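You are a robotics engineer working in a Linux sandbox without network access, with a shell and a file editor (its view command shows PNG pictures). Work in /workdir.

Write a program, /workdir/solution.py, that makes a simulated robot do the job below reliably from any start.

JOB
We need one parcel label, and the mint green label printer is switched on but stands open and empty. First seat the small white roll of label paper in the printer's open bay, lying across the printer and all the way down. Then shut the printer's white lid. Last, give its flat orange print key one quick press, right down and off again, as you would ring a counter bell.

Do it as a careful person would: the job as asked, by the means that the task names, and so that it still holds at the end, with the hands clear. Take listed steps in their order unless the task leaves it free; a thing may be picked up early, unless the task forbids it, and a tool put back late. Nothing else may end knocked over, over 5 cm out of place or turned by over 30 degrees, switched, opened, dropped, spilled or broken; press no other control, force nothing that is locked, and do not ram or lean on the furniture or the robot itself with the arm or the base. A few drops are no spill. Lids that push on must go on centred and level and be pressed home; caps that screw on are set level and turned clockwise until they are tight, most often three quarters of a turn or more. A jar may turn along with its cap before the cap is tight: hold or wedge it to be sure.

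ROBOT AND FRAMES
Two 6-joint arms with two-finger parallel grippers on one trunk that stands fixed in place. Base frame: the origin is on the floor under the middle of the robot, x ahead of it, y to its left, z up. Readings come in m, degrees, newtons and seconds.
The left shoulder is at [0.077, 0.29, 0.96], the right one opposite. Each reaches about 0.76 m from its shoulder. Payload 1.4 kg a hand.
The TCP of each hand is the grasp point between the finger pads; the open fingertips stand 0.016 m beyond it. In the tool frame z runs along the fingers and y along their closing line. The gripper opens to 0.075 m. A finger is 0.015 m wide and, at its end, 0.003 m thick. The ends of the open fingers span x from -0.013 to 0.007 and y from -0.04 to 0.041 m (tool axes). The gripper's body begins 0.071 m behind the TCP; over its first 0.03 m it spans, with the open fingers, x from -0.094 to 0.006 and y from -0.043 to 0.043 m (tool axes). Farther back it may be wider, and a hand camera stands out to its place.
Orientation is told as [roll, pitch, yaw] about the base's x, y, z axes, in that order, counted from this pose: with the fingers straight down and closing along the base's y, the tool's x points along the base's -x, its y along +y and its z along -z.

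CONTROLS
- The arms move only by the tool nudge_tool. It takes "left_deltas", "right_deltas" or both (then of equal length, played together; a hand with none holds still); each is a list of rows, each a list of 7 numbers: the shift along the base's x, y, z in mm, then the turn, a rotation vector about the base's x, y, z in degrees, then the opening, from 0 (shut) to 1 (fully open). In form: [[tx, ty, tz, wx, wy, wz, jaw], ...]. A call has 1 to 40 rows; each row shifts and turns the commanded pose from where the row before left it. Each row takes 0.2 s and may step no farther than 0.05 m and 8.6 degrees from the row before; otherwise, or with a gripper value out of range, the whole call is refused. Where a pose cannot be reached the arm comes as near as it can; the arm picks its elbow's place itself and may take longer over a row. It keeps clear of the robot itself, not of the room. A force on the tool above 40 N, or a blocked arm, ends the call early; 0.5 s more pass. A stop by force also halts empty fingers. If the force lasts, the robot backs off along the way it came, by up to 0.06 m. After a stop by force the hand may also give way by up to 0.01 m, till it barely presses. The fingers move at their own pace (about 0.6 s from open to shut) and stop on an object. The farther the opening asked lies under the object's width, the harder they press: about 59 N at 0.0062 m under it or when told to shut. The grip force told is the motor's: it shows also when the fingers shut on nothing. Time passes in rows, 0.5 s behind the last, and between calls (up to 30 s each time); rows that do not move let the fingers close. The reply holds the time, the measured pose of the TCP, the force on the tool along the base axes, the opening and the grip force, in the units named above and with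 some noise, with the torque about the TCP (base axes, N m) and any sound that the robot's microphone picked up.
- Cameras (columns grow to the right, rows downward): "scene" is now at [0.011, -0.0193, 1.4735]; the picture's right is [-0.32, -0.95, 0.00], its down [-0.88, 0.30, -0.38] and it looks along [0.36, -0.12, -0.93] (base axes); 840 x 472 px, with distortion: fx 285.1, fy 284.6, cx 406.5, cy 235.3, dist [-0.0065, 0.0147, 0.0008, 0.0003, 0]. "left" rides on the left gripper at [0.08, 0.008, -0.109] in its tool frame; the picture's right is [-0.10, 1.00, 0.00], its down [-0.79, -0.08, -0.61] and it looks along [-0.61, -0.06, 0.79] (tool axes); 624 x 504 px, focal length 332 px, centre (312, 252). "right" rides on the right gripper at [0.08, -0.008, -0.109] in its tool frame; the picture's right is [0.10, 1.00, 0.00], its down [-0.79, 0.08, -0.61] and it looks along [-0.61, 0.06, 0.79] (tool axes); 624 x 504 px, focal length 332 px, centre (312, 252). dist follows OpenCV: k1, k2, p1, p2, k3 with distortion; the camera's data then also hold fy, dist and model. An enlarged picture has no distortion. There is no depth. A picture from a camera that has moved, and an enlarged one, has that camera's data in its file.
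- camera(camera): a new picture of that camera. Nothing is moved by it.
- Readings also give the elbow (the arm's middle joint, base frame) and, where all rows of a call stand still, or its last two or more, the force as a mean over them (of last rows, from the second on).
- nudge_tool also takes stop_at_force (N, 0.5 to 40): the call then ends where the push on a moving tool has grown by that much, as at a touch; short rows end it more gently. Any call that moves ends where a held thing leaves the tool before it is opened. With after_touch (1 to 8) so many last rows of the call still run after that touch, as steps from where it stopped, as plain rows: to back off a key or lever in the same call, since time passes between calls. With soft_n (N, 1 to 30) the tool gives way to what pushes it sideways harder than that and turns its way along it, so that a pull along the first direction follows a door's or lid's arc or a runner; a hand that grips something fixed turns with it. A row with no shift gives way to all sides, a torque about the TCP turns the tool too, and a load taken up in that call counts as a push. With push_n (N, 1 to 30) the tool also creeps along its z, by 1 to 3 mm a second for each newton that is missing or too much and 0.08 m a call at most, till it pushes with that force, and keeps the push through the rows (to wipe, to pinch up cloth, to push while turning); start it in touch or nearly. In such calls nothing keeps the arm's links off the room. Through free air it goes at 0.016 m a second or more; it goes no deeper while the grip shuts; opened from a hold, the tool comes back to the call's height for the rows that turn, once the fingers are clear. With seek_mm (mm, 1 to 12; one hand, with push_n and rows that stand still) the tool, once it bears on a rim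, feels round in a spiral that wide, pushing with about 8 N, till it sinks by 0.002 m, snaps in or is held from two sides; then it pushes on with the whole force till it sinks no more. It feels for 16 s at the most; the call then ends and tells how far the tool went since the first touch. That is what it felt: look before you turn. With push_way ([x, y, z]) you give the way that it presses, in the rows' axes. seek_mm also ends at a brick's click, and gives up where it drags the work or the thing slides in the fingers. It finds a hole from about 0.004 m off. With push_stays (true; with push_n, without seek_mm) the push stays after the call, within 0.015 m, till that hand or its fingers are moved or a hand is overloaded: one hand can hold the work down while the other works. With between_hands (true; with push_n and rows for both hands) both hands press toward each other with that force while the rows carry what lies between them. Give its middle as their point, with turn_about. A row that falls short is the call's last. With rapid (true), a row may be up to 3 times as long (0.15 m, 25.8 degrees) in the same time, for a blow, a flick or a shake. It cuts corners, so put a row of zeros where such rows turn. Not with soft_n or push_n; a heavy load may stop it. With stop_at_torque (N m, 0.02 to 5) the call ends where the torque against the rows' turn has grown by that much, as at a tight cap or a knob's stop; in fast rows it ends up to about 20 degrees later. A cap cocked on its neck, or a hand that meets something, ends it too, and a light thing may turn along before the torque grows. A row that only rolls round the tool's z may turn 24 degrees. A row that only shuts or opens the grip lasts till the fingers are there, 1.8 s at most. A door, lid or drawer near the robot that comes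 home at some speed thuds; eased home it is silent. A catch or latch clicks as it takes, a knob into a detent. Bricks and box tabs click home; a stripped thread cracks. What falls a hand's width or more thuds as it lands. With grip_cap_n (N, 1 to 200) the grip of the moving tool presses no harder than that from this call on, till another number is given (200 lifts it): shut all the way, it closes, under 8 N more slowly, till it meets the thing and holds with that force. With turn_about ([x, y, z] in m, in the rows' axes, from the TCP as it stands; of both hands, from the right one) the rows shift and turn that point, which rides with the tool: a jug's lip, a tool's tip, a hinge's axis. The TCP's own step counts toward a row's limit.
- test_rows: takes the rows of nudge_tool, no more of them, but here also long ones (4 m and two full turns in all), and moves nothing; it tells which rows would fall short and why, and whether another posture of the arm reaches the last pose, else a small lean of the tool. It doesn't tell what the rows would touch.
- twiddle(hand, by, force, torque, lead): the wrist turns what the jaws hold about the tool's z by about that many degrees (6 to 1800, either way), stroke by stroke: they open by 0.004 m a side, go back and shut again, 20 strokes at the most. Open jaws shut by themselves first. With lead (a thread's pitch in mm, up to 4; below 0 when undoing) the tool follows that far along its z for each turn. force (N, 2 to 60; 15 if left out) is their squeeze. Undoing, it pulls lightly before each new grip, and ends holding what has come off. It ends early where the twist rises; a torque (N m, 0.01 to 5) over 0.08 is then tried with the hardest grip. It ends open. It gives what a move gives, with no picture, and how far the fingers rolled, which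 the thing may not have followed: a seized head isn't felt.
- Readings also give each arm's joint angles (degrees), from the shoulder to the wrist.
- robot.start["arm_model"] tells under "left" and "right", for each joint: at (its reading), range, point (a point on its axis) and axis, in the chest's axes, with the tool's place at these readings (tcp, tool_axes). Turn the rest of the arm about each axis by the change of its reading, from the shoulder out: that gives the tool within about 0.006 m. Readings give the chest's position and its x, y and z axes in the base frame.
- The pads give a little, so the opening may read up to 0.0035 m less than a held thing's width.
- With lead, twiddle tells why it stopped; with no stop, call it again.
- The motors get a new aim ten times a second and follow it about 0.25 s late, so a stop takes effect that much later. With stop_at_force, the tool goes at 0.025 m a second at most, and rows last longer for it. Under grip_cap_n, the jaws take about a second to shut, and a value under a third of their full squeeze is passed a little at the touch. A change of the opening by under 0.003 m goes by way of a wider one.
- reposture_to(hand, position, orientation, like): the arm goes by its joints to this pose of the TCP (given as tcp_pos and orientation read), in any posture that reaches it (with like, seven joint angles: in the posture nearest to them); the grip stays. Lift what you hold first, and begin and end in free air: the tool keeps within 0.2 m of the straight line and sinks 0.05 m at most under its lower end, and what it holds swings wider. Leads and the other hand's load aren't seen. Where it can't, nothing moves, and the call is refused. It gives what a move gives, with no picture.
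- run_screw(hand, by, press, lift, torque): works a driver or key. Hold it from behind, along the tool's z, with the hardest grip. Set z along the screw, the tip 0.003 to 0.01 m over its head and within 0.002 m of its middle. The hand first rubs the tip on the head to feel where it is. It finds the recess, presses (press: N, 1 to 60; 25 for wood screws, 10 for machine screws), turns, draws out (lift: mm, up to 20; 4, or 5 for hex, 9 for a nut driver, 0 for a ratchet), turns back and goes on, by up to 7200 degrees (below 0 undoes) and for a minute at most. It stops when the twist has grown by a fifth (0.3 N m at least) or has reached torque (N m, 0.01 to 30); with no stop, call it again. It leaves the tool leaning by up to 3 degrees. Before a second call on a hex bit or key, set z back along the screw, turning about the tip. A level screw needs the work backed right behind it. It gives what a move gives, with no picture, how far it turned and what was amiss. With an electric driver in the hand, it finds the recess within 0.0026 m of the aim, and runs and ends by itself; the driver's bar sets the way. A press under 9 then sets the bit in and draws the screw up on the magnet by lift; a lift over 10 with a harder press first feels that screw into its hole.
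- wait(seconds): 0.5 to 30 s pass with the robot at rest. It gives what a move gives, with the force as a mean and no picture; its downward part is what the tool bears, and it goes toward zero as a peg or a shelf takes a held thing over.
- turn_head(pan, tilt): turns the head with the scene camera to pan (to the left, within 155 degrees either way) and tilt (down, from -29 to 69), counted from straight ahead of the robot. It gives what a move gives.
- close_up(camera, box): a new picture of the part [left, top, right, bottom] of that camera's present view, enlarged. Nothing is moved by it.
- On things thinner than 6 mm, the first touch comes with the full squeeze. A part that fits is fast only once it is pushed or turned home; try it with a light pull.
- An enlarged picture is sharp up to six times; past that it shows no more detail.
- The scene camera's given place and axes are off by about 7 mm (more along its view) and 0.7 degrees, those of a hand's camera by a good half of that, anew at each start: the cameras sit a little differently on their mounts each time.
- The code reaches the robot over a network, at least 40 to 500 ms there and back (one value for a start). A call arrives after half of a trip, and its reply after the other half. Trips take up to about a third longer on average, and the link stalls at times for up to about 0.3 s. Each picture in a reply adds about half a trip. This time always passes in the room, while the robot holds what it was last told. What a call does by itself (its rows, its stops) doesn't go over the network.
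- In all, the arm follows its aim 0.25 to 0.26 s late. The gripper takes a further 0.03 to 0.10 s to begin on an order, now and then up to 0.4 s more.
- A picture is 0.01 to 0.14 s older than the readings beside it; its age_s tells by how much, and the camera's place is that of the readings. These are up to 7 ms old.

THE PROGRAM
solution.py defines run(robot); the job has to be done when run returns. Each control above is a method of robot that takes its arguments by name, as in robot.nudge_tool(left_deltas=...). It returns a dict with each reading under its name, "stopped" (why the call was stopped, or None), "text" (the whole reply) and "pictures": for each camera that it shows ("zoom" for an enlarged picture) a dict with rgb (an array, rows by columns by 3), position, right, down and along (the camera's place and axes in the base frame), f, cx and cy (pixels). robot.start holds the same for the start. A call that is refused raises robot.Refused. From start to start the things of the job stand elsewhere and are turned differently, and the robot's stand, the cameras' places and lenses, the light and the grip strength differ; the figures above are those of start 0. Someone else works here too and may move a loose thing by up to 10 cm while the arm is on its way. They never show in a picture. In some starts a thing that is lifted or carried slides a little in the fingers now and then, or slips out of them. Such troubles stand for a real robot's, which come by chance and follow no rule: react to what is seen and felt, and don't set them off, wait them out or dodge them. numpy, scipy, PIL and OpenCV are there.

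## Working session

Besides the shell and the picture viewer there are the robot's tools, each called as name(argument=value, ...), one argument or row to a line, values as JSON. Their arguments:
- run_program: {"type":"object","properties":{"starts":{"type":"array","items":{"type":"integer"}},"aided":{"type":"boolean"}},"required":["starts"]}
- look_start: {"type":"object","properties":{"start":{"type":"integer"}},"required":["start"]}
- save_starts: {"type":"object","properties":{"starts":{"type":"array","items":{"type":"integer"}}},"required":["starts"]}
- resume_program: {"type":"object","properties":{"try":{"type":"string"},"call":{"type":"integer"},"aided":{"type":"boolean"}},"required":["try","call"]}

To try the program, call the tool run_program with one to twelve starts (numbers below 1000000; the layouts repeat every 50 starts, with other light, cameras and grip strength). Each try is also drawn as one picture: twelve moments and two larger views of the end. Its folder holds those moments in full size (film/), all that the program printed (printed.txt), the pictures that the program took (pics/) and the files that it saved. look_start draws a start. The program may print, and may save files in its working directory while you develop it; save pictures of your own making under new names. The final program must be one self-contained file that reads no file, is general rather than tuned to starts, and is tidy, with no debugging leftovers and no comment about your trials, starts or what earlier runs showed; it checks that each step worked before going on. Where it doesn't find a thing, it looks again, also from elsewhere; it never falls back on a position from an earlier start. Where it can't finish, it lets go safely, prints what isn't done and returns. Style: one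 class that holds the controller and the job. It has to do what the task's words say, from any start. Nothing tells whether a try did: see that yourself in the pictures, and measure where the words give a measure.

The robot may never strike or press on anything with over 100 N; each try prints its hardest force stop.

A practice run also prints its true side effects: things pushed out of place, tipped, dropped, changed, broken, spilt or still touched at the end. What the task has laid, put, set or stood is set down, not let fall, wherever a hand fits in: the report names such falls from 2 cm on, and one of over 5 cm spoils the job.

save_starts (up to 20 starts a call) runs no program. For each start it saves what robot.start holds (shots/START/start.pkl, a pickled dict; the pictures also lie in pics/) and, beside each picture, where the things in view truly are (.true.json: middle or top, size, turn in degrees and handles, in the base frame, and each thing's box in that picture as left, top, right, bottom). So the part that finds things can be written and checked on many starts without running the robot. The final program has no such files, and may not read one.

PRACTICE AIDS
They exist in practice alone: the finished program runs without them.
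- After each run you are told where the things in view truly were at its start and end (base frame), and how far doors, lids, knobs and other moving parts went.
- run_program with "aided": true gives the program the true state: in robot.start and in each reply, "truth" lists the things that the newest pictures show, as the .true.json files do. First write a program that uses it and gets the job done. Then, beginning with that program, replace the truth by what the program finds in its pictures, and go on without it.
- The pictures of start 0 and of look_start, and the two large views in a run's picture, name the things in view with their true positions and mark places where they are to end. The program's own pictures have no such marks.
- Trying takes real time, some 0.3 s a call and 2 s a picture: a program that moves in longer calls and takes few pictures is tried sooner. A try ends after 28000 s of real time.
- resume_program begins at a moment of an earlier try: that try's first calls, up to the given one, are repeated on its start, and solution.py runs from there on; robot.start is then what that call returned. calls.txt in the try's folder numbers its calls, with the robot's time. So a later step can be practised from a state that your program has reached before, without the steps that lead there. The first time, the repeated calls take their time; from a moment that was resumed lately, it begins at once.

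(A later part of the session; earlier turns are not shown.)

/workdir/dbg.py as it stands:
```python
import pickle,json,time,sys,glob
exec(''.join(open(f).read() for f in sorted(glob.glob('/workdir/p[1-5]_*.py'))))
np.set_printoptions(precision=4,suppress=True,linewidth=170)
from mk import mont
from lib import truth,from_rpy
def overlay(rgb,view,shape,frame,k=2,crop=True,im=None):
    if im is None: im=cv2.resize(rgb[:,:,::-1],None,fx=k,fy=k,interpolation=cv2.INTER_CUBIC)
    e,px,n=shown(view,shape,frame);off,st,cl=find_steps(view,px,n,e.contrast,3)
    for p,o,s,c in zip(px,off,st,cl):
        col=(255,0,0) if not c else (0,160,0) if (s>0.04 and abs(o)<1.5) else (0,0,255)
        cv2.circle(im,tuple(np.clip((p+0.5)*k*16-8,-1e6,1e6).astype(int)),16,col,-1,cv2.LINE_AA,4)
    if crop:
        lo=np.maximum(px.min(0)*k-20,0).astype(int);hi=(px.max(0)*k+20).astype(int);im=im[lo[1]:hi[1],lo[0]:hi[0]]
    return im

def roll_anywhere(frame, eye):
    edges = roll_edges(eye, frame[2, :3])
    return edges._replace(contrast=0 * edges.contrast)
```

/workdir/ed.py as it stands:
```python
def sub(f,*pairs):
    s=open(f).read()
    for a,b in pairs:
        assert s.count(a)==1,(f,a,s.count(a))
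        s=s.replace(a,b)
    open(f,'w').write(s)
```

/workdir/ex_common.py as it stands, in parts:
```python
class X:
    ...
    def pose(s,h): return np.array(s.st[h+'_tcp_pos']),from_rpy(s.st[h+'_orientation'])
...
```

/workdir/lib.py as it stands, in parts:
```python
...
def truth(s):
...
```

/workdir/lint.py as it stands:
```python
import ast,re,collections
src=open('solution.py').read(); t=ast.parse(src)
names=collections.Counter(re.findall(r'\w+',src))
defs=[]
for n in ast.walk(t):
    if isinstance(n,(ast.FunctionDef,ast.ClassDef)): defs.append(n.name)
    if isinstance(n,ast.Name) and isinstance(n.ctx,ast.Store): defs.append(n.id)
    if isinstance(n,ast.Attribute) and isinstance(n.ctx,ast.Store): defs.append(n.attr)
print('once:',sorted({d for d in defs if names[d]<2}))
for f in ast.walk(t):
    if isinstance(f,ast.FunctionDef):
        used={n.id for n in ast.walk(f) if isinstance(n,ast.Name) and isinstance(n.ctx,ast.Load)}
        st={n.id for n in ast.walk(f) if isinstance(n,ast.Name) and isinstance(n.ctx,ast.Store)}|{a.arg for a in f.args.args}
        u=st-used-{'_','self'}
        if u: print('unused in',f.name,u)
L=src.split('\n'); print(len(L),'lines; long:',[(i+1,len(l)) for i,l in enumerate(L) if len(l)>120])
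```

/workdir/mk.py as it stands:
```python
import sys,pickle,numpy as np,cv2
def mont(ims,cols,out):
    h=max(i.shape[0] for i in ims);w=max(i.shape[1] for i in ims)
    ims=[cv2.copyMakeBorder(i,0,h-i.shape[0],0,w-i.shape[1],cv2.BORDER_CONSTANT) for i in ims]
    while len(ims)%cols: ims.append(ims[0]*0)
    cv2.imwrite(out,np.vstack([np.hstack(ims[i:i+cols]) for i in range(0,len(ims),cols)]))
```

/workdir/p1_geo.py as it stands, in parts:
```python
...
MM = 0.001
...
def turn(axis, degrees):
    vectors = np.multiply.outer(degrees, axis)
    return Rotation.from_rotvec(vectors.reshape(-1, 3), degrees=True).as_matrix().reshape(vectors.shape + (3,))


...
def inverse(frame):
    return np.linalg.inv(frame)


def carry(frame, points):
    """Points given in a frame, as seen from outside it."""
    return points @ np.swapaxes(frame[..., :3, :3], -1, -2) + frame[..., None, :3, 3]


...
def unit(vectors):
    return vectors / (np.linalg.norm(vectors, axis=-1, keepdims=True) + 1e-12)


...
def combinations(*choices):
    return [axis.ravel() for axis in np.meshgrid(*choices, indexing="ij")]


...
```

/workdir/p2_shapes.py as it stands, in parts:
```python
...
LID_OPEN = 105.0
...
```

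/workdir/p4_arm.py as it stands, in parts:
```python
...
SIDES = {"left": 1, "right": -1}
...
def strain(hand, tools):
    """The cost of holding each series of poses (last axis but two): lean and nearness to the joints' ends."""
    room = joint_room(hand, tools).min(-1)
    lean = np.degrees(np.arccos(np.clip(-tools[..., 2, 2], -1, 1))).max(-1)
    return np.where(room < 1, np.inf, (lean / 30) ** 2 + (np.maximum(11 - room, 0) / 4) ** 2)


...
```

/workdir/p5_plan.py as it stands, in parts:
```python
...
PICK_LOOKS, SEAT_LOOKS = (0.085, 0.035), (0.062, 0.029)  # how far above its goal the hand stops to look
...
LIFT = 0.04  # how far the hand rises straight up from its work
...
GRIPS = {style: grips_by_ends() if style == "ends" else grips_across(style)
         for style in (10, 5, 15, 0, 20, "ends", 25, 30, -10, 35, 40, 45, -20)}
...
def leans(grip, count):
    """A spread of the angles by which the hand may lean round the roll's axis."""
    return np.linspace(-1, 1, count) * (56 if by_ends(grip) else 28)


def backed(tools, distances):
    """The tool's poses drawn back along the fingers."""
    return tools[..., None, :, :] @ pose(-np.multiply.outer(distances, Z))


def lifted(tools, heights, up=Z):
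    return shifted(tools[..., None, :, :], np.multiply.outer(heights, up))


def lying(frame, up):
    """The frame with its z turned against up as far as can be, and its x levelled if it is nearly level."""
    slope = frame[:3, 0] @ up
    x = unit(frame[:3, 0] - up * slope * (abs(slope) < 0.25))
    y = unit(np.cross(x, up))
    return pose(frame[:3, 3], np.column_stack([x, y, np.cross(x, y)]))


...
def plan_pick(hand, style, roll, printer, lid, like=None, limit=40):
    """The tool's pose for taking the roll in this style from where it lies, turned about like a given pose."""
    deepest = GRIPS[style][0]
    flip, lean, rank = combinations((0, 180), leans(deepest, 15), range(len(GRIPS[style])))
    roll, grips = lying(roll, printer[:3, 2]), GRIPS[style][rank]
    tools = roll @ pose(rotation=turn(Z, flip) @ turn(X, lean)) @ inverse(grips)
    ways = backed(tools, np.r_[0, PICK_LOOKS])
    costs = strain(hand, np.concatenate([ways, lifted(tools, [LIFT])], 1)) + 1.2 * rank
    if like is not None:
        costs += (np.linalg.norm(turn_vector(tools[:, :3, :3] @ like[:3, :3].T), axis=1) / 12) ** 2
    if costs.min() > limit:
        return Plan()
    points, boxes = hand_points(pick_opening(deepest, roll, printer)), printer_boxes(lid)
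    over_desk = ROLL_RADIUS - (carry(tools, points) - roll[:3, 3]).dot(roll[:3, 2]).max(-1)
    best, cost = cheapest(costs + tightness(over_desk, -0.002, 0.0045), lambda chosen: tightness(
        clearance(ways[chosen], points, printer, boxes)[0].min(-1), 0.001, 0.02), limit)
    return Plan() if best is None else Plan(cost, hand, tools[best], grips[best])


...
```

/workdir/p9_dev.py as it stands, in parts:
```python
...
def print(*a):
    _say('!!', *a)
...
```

```bash
cd /workdir && cut -c1-260 runs/060_start29/dev.txt | tail -50
cat > n1.py <<'E'
exec(open('dbg.py').read())
def flat(frame, up):
    x = unit(frame[:3, 0] - up * (frame[:3, 0] @ up))
    return pose(frame[:3, 3], np.column_stack([x, np.cross(x, up), -up]))
new=lying
import sys
cases=[(-21.5,5,40,88,27),(-21.5,-5,40,88,-27),(0,3,39,90,29),(0,-3,39,90,-29),(10,10,42,90,36),(15,-3,39,90,-29)]
for s in [29,3,7,11,16,21,25,33]:
    O,a,_,_=truth(s);P=pose(O,turn(Z,a))
    out=[]
    for x,y,z,yaw,t in cases:
        R=P@pose(np.array([x,y,z])*MM,turn(Z,yaw)@turn(-Y,t))
        res=[]
        for f in (flat,new):
            lying=f
            res.append(min(plan_pick(h,st,R,P,LID_OPEN).cost for h in SIDES for st in GRIPS))
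        out.append('%.1f/%.1f'%tuple(res))
    print(s,out,flush=True)
E
python3 n1.py
```

```text
view 31 head 
view 32 zoom  <0.90/599> head printer [466.7  20.  745.2] y-30.9 [0. 0.] lid 105.0
view 33 zoom  <0.28/22>
view 34 zoom  <0.25/20>
view 35 zoom  <0.51/46> <0.58/48>
== peer_at
  t146.6 r n17 d [ 222  428 -121] Fz 1.3 op 0.0748 e 58   miss [-0.4 -0.1  3. ]
view 36 right 0.99 <0.48/232> <0.81/378> printer [459.   37.8 754.4] y-31.0 [0.3 2.5] tip [ 33.1 -26.3 113.2] <0.97/110>
    BAY [-21.5   5.1  39.9] [ 2.5 27.3] False true [-21.4   4.6  41. ]
== pick left 10
!! Setback: the roll cannot be grasped where it lies.
  t154.4 r n17 d [-222 -428  120] Fz 0.7 op 0.0748 e 100   miss [ 1.   1.2 -1.8]
view 37 head 
view 38 zoom  <0.89/598> head printer [466.7  20.  745.2] y-30.9 [0. 0.] lid 105.0
view 39 zoom  <0.28/22>
view 40 zoom  <0.26/21>
view 41 zoom  <0.92/33>
    BAY [-21.    6.1  40.6] [ 5.  24.3] False true [-21.4   4.6  41. ]
== pick left 10
!! Setback: the roll cannot be grasped where it lies.
view 42 head 
view 43 zoom  <0.90/604> head printer [466.7  20.1 745.1] y-30.9 [0. 0.] lid 105.0
view 44 zoom  <0.28/22>
view 45 zoom  <0.26/21>
view 46 zoom  <0.55/43> <0.65/64>
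== peer_at
  t180.2 l n15 d [ 222 -370  -64] Fz -2.1 op 0.075 e 61   miss [-2.5  0.2  1.4]
view 47 left 0.99 printer [457.7  19.9 752.5] y-30.9 [ 0.6 -1.5] tip [-10.6  39.  171. ] <0.88/100>
    BAY [-21.6   5.   39.5] [ 2.1 27.2] False true [-21.4   4.6  41. ]
== pick left 10
!! Setback: the roll cannot be grasped where it lies.
  t186.6 l n15 d [-222  371   64] Fz 0.5 op 0.075 e 100   miss [ 1.1  1.  -2.8]
view 48 head 
view 49 zoom  <0.90/603> head printer [466.7  20.  745.2] y-30.8 [0. 0.] lid 105.0
view 50 zoom  <0.29/23>
view 51 zoom  <0.25/28>
view 52 zoom  <0.26/21>
view 53 zoom  <0.89/31> <0.64/59>
== peer_at
  t203.7 r n17 d [ 222  428 -121] Fz 0.5 op 0.0748 e 58   miss [-1.  -0.4  1.4]
view 54 right 0.99 <0.39/188> <0.81/378> printer [459.7  36.9 754.3] y-31.0 [0.3 2.4] tip [ 31.7 -26.6 111.7] <0.97/110>
    BAY [-21.5   5.1  39.9] [ 2.4 27.2] False true [-21.4   4.6  41. ]
== pick left 10
!! Setback: the roll cannot be grasped where it lies.
  t212.0 r n17 d [-222 -428  121] Fz 1.3 op 0.0748 e 100   miss [ 0.5  0.5 -0.9]
view 55 head 
view 56 zoom  <0.90/601> head printer [466.7  20.1 745.2] y-30.9 [0. 0.] lid 105.0
!! Not done: seat the roll.
!! Not done: shut the lid.
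!! Not done: press the print key.
29 ['3.6/inf', '3.7/inf', '3.5/3.6', '3.4/2.8', '6.1/5.8', '5.0/inf']
3 ['4.0/inf', '4.0/inf', '3.8/4.5', '3.6/4.1', '6.6/6.7', '5.0/inf']
7 ['4.0/inf', '4.0/inf', '3.7/4.6', '3.5/4.9', '6.6/6.2', '5.0/inf']
11 ['inf/inf', 'inf/inf', '5.0/6.0', '4.6/inf', '7.5/7.6', 'inf/inf']
16 ['4.1/inf', '4.8/inf', '3.2/2.8', '3.3/4.0', '6.4/6.4', '5.2/inf']
21 ['4.0/inf', '3.7/inf', '3.2/4.0', '3.2/2.8', '6.3/6.7', '5.0/inf']
25 ['3.6/inf', '3.8/inf', '3.1/2.5', '3.2/3.7', '6.3/6.0', '5.0/inf']
33 ['inf/inf', 'inf/inf', 'inf/inf', 'inf/inf', 'inf/inf', 'inf/inf']
```

```bash
cd /workdir && for r in runs/060_*; do echo "## $r"; grep -E "BAY|!!|== pick|== seat" $r/dev.txt | cut -c1-140 | head -14; done
```

```text
## runs/060_start10
== pick right 10
== seat right
!! DROP [ -1.  -5. 116.]
!! Setback: the roll is not between the fingers.
    BAY [-9.9 -1.5 38.6] [-23.7  26.5] False true [-9. -2. 38.]
== pick right 30
    BAY [-9.8 -1.1 38.2] [-23.6  27.2] False true [-9. -2. 38.]
    BAY [-9.8 -1.  38.1] [-23.8  27.1] False 
== seat right
    BAY [ 0.7 -0.  27.9] [0.  0.7] True true [ 0.9  0.4 28. ]
## runs/060_start16
== pick right 15
== seat right
!! DROP [ -6.  21. 150.]
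!! Setback: the roll is not between the fingers.
!! Setback: the roll is not to be seen.
    BAY [-1.3  5.  39.6] [ 4.  24.4] False true [-1.   8.2 40. ]
== pick right 40
    BAY [-1.6  8.5 41. ] [ 8.6 56.7] False true [-1.   8.2 40. ]
!! Setback: the roll cannot be grasped where it lies.
    BAY [-0.8  8.  42.7] [ 4.1 24.9] False true [-1.   8.2 40. ]
== pick right 45
    BAY [-1.5  8.4 40.8] [ 8.7 56.6] False true [-1.   8.2 40. ]
!! Setback: the roll cannot be grasped where it lies.
    BAY [-1.3  6.2 40.6] [ 8.5 56.6] False true [-1.   8.2 40. ]
## runs/060_start21
== pick right 10
== seat right
!! DROP [  2. -24. 113.]
!! Setback: the roll is not between the fingers.
!! Setback: the roll is not to be seen.
!! Setback: the roll is not to be seen.
!! Setback: the roll is not to be seen.
!! Setback: the roll is not to be seen.
!! Setback: the roll is not to be seen.
!! Setback: the roll is not to be seen.
!! Setback: the roll is not to be seen.
!! Setback: the roll is not to be seen.
!! Not done: seat the roll.
!! Not done: shut the lid.
## runs/060_start29
== pick right 30
== seat right
!! DROP [  1. -12. 115.]
!! Setback: the roll is not between the fingers.
    BAY [-21.5   5.1  40. ] [ 2.4 27.2] False true [-21.4   4.6  41. ]
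== pick left 10
!! Setback: the roll cannot be grasped where it lies.
    BAY [-21.5   5.   40. ] [ 2.4 27.3] False true [-21.4   4.6  41. ]
== pick left 10
!! Setback: the roll cannot be grasped where it lies.
    BAY [-21.8   5.   40. ] [ 1.4 27.4] False true [-21.4   4.6  41. ]
== pick left 10
!! Setback: the roll cannot be grasped where it lies.
    BAY [-21.7   5.   39.6] [ 2.  27.3] False true [-21.4   4.6  41. ]
## runs/060_start3
== pick right 35
== seat right
!! DROP [ 18.  -4. 121.]
!! Setback: the roll is not between the fingers.
    BAY [-14.5   1.3  37.6] [-17.4  22.6] False true [-14.8  -0.6  41. ]
== pick left 45
    BAY [-14.8   2.   38.4] [-17.8  22.7] False true [-14.8  -0.6  41. ]
    BAY [-14.8   0.2  40.2] [-17.4  23.3] False true [-14.8  -0.6  41. ]
== seat left
    BAY [-1.7  1.6 27.3] [0.4 0.6] True true [-1.8  0.9 28. ]
## runs/060_start36
== pick left 5
== seat left
!! DROP [148. -18. 118.]
!! Setback: the roll is not between the fingers.
== pick left 5
!! Setback: the roll is not where it was.
!! Setback: the roll is not to be seen.
!! Setback: the roll is not to be seen.
== pick left ends
!! Setback: the roll is not where it was.
!! Setback: the roll is not to be seen.
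!! Setback: the roll is not to be seen.
!! Setback: the roll is not to be seen.
!! Setback: the roll is not to be seen.
## runs/060_start39
== pick left 25
!! Setback: the arm was stopped on its way.
== pick left 30
== seat left
!! DROP [-3. -0. 70.]
!! Setback: the roll is not between the fingers.
    BAY [-11.7  -3.   37.8] [-28.5  25.7] False true [-12.1  -3.1  38. ]
== pick left 30
    BAY [-11.7  -2.8  38.6] [-27.5  27. ] False 
    BAY [-11.7  -2.7  38.5] [-27.5  26.8] False 
== seat left
    BAY [-1.4  1.8 27.5] [ 0.6 -0. ] True true [-1.4  1.5 28. ]
## runs/060_start5
== pick right 40
!! Setback: the roll is not where it was.
== pick right 45
== seat right
!! DROP [146. -20. 109.]
!! Setback: the roll is not between the fingers.
== pick right 40
== seat right
!! Setback: the arm was stopped on its way.
== pick right 45
== seat right
    BAY [-1.2  2.2 28. ] [0.  0.4] True true [-0.8  2.1 28. ]
## runs/060_start7
== pick right 25
== seat right
!! DROP [-1.  1. 73.]
!! Setback: the roll is not between the fingers.
    BAY [-9.7 -0.3 35.6] [-33.7  22.6] False true [-10.   -0.5  37. ]
== pick right 35
    BAY [-9.   0.8 35.1] [-33.5  22.9] False true [-10.   -0.5  37. ]
    BAY [-9.4 -0.2 36.8] [-33.1  23.5] False true [-10.   -0.5  37. ]
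== seat right
    BAY [-2.1  2.  28.4] [-1.8 -0.3] True true [-1.9  2.5 28. ]
## runs/060_start9
== pick right ends
== seat right
!! DROP [ 17.   7. 126.]
!! Setback: the roll is not between the fingers.
    BAY [-2.   2.2 28.6] [-0.9 -0.7] True 
```

```bash
cd /workdir && grep -n "lying(" p*.py && grep -n "def combinations" -A4 p1_geo.py && grep -n "def unit" -A3 p1_geo.py && cat > n2.py <<'E'
from ed import sub
sub('p5_plan.py','''def lying(frame, up):
    """The frame with its z turned against up as far as can be, and its x levelled if it is nearly level."""
    slope = frame[:3, 0] @ up
    x = unit(frame[:3, 0] - up * slope * (abs(slope) < 0.25))
    y = unit(np.cross(x, up))
    return pose(frame[:3, 3], np.column_stack([x, y, np.cross(x, y)]))
''','''def grasp_frames(roll, up):
    """The roll's frames to grasp it in, z against up: along its axis if that slopes much, and levelled."""
    slope = roll[:3, 0] @ up
    x = unit(roll[:3, 0] - np.outer((0, slope) if abs(slope) > 0.25 else slope, up))
    y = unit(np.cross(x, up))
    return pose(roll[:3, 3], np.stack([x, y, np.cross(x, y)], -1))
''')
sub('p5_plan.py','''    deepest = GRIPS[style][0]
    flip, lean, rank = combinations((0, 180), leans(deepest, 15), range(len(GRIPS[style])))
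    roll, grips = lying(roll, printer[:3, 2]), GRIPS[style][rank]
    tools = roll @ pose(rotation=turn(Z, flip) @ turn(X, lean)) @ inverse(grips)
    ways = backed(tools, np.r_[0, PICK_LOOKS])
    costs = strain(hand, np.concatenate([ways, lifted(tools, [LIFT])], 1)) + 1.2 * rank
''','''    deepest, frames = GRIPS[style][0], grasp_frames(roll, printer[:3, 2])
    which, flip, lean, rank = combinations(range(len(frames)), (0, 180), leans(deepest, 15), range(len(GRIPS[style])))
    grips = GRIPS[style][rank]
    tools = frames[which] @ pose(rotation=turn(Z, flip) @ turn(X, lean)) @ inverse(grips)
    ways = backed(tools, np.r_[0, PICK_LOOKS])
    costs = strain(hand, np.concatenate([ways, lifted(tools, [LIFT])], 1)) + 1.2 * rank + 2 * which
''')
sub('p5_plan.py','''ROLL_RADIUS - (carry(tools, points) - roll[:3, 3]).dot(roll[:3, 2]).max(-1)''','''ROLL_RADIUS + (carry(tools, points) - roll[:3, 3]).dot(printer[:3, 2]).min(-1)''')
E
python3 n2.py; cat > n1.py <<'E'
exec(open('dbg.py').read())
G={}
exec(''.join(open(f).read() for f in sorted(glob.glob('/workdir/bak/s9/p[1-5]_*.py'))),G)
cases=[(-21.5,5,40,88,27),(-21.5,-5,40,88,-27),(0,3,39,90,29),(-9.9,-1.5,38.6,66,26),(10,10,42,90,36),(15,-3,39,90,-29)]
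for s in [29,3,7,11,16,21,25,33]:
    O,a,rc,ry_=truth(s);P=pose(O,turn(Z,a))
    out=[]
    for x,y,z,yaw,t in cases:
        R=P@pose(np.array([x,y,z])*MM,turn(Z,yaw)@turn(-Y,t))
        out.append('%.1f/%.1f'%tuple(min(f(h,st,R,P,LID_OPEN).cost for h in SIDES for st in GRIPS) for f in (G['plan_pick'],plan_pick)))
    R=pose(rc,turn(Z,ry_))
    d=[ (G['plan_pick'](h,st,R,P,LID_OPEN),plan_pick(h,st,R,P,LID_OPEN)) for h in SIDES for st in GRIPS]
    print(s,out,all(a.cost==b.cost or (abs(a.cost-b.cost)<1e-6 and np.allclose(a.pose,b.pose)) for a,b in d),flush=True)
E
python3 n1.py
```

```text
p5_plan.py:72:def lying(frame, up):
p5_plan.py:93:    roll, grips = lying(roll, printer[:3, 2]), GRIPS[style][rank]
62:def combinations(*choices):
63-    return [axis.ravel() for axis in np.meshgrid(*choices, indexing="ij")]
64-
65-
66-def between(a, b, step=0.03, degrees=7.0):
49:def unit(vectors):
50-    return vectors / (np.linalg.norm(vectors, axis=-1, keepdims=True) + 1e-12)
51-
52-
29 ['3.6/inf', '3.7/inf', '3.5/3.6', '4.1/7.4', '6.1/5.8', '5.0/inf'] True
3 ['4.0/inf', '4.0/inf', '3.8/4.5', '7.5/8.5', '6.6/6.7', '5.0/inf'] True
7 ['4.0/inf', '4.0/inf', '3.7/4.6', '6.6/7.5', '6.6/6.2', '5.0/inf'] True
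11 ['inf/inf', 'inf/inf', '5.0/6.0', '8.6/9.2', '7.5/7.6', 'inf/inf'] True
16 ['4.1/inf', '4.8/inf', '3.2/2.8', '5.7/7.6', '6.4/6.4', '5.2/inf'] True
21 ['4.0/inf', '3.7/inf', '3.2/4.0', '5.0/7.4', '6.3/6.7', '5.0/inf'] True
25 ['3.6/inf', '3.8/inf', '3.1/2.5', '4.3/6.6', '6.3/6.0', '5.0/inf'] True
33 ['inf/inf', 'inf/inf', 'inf/inf', 'inf/inf', 'inf/inf', 'inf/inf'] TrueTraceback (most recent call last):
  File "/workdir/n2.py", line 2, in <module>
    sub('p5_plan.py','''def lying(frame, up):
    ~~~^^^^^^^^^^^^^^^^^^^^^^^^^^^^^^^^^^^^^^
        """The frame with its z turned against up as far as can be, and its x levelled if it is nearly level."""
        ^^^^^^^^^^^^^^^^^^^^^^^^^^^^^^^^^^^^^^^^^^^^^^^^^^^^^^^^^^^^^^^^^^^^^^^^^^^^^^^^^^^^^^^^^^^^^^^^^^^^^^^^
    ...<9 lines>...
        return pose(roll[:3, 3], np.stack([x, y, np.cross(x, y)], -1))
        ^^^^^^^^^^^^^^^^^^^^^^^^^^^^^^^^^^^^^^^^^^^^^^^^^^^^^^^^^^^^^^
    ''')
    ^^^^
  File "/workdir/ed.py", line 3, in sub
    for a,b in pairs:
        ^^^
ValueError: too many values to unpack (expected 2)
```

```bash
cd /workdir && cat ed.py && sed -i 's/^from ed import sub$/import ed\ndef sub(f,a,b): ed.sub(f,(a,b))/' n2.py && python3 n2.py; diff bak/s9/p5_plan.py p5_plan.py
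```

```text
def sub(f,*pairs):
    s=open(f).read()
    for a,b in pairs:
        assert s.count(a)==1,(f,a,s.count(a))
        s=s.replace(a,b)
    open(f,'w').write(s)
72,75c72,77
< def lying(frame, up):
<     """The frame turned as little as needed for its x to lie square to up, with its z against up."""
<     x = unit(frame[:3, 0] - up * (frame[:3, 0] @ up))
<     return pose(frame[:3, 3], np.column_stack([x, np.cross(x, up), -up]))
---
> def grasp_frames(roll, up):
>     """The roll's frames to grasp it in, z against up: along its axis if that slopes much, and levelled."""
>     slope = roll[:3, 0] @ up
>     x = unit(roll[:3, 0] - np.outer((0, slope) if abs(slope) > 0.25 else slope, up))
>     y = unit(np.cross(x, up))
>     return pose(roll[:3, 3], np.stack([x, y, np.cross(x, y)], -1))
78,79c80,82
< def in_bay(roll, printer):
<     return np.linalg.norm((inverse(printer) @ roll)[:2, 3]) < 0.045
---
> def on_printer(roll, printer):
>     x, y, _ = (inverse(printer) @ roll)[:3, 3]
>     return -0.045 < x < 0.16 and abs(y) < 0.045
83c86
<     return width(grip) + (BAY_PLAY if in_bay(roll, printer) else PICK_PLAY)
---
>     return width(grip) + (BAY_PLAY if on_printer(roll, printer) else PICK_PLAY)
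88,91c91,94
<     deepest = GRIPS[style][0]
<     flip, lean, rank = combinations((0, 180), leans(deepest, 15), range(len(GRIPS[style])))
<     roll, grips = lying(roll, printer[:3, 2]), GRIPS[style][rank]
<     tools = roll @ pose(rotation=turn(Z, flip) @ turn(X, lean)) @ inverse(grips)
---
>     deepest, frames = GRIPS[style][0], grasp_frames(roll, printer[:3, 2])
>     which, flip, lean, rank = combinations(range(len(frames)), (0, 180), leans(deepest, 15), range(len(GRIPS[style])))
>     grips = GRIPS[style][rank]
>     tools = frames[which] @ pose(rotation=turn(Z, flip) @ turn(X, lean)) @ inverse(grips)
93c96
<     costs = strain(hand, np.concatenate([ways, lifted(tools, [LIFT])], 1)) + 1.2 * rank
---
>     costs = strain(hand, np.concatenate([ways, lifted(tools, [LIFT])], 1)) + 1.2 * rank + 2 * which
99c102
<     over_desk = ROLL_RADIUS - (carry(tools, points) - roll[:3, 3]).dot(roll[:3, 2]).max(-1)
---
>     over_desk = ROLL_RADIUS + (carry(tools, points) - roll[:3, 3]).dot(printer[:3, 2]).min(-1)
```

```bash
cd /workdir && python3 n1.py && mkdir -p bak/s10 && cp p[1-6]_*.py p9_dev.py bak/s10/ && cat p[1-6]_*.py > solution.py && python3 lint.py
```

```text
29 ['3.6/5.6', '3.7/5.7', '3.5/3.6', '4.1/6.1', '6.1/5.6', '5.0/7.0'] True
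3 ['4.0/6.0', '4.0/6.0', '3.8/5.3', '7.5/9.0', '6.6/7.0', '5.0/7.0'] True
7 ['4.0/6.0', '4.0/6.0', '3.7/4.8', '6.6/7.9', '6.6/6.2', '5.0/7.0'] True
11 ['inf/inf', 'inf/inf', '5.0/6.3', '8.6/10.6', '7.5/8.4', 'inf/inf'] True
16 ['4.1/6.1', '4.8/6.8', '3.2/2.8', '5.7/6.3', '6.4/5.9', '5.2/7.2'] True
21 ['4.0/6.0', '3.7/5.7', '3.2/4.6', '5.0/7.0', '6.3/6.1', '5.0/7.0'] True
25 ['3.6/5.6', '3.8/5.8', '3.1/2.5', '4.3/5.7', '6.3/5.6', '5.0/7.0'] True
33 ['inf/inf', 'inf/inf', 'inf/inf', 'inf/inf', 'inf/inf', 'inf/inf'] True
once: ['__init__']
1521 lines; long: []
```

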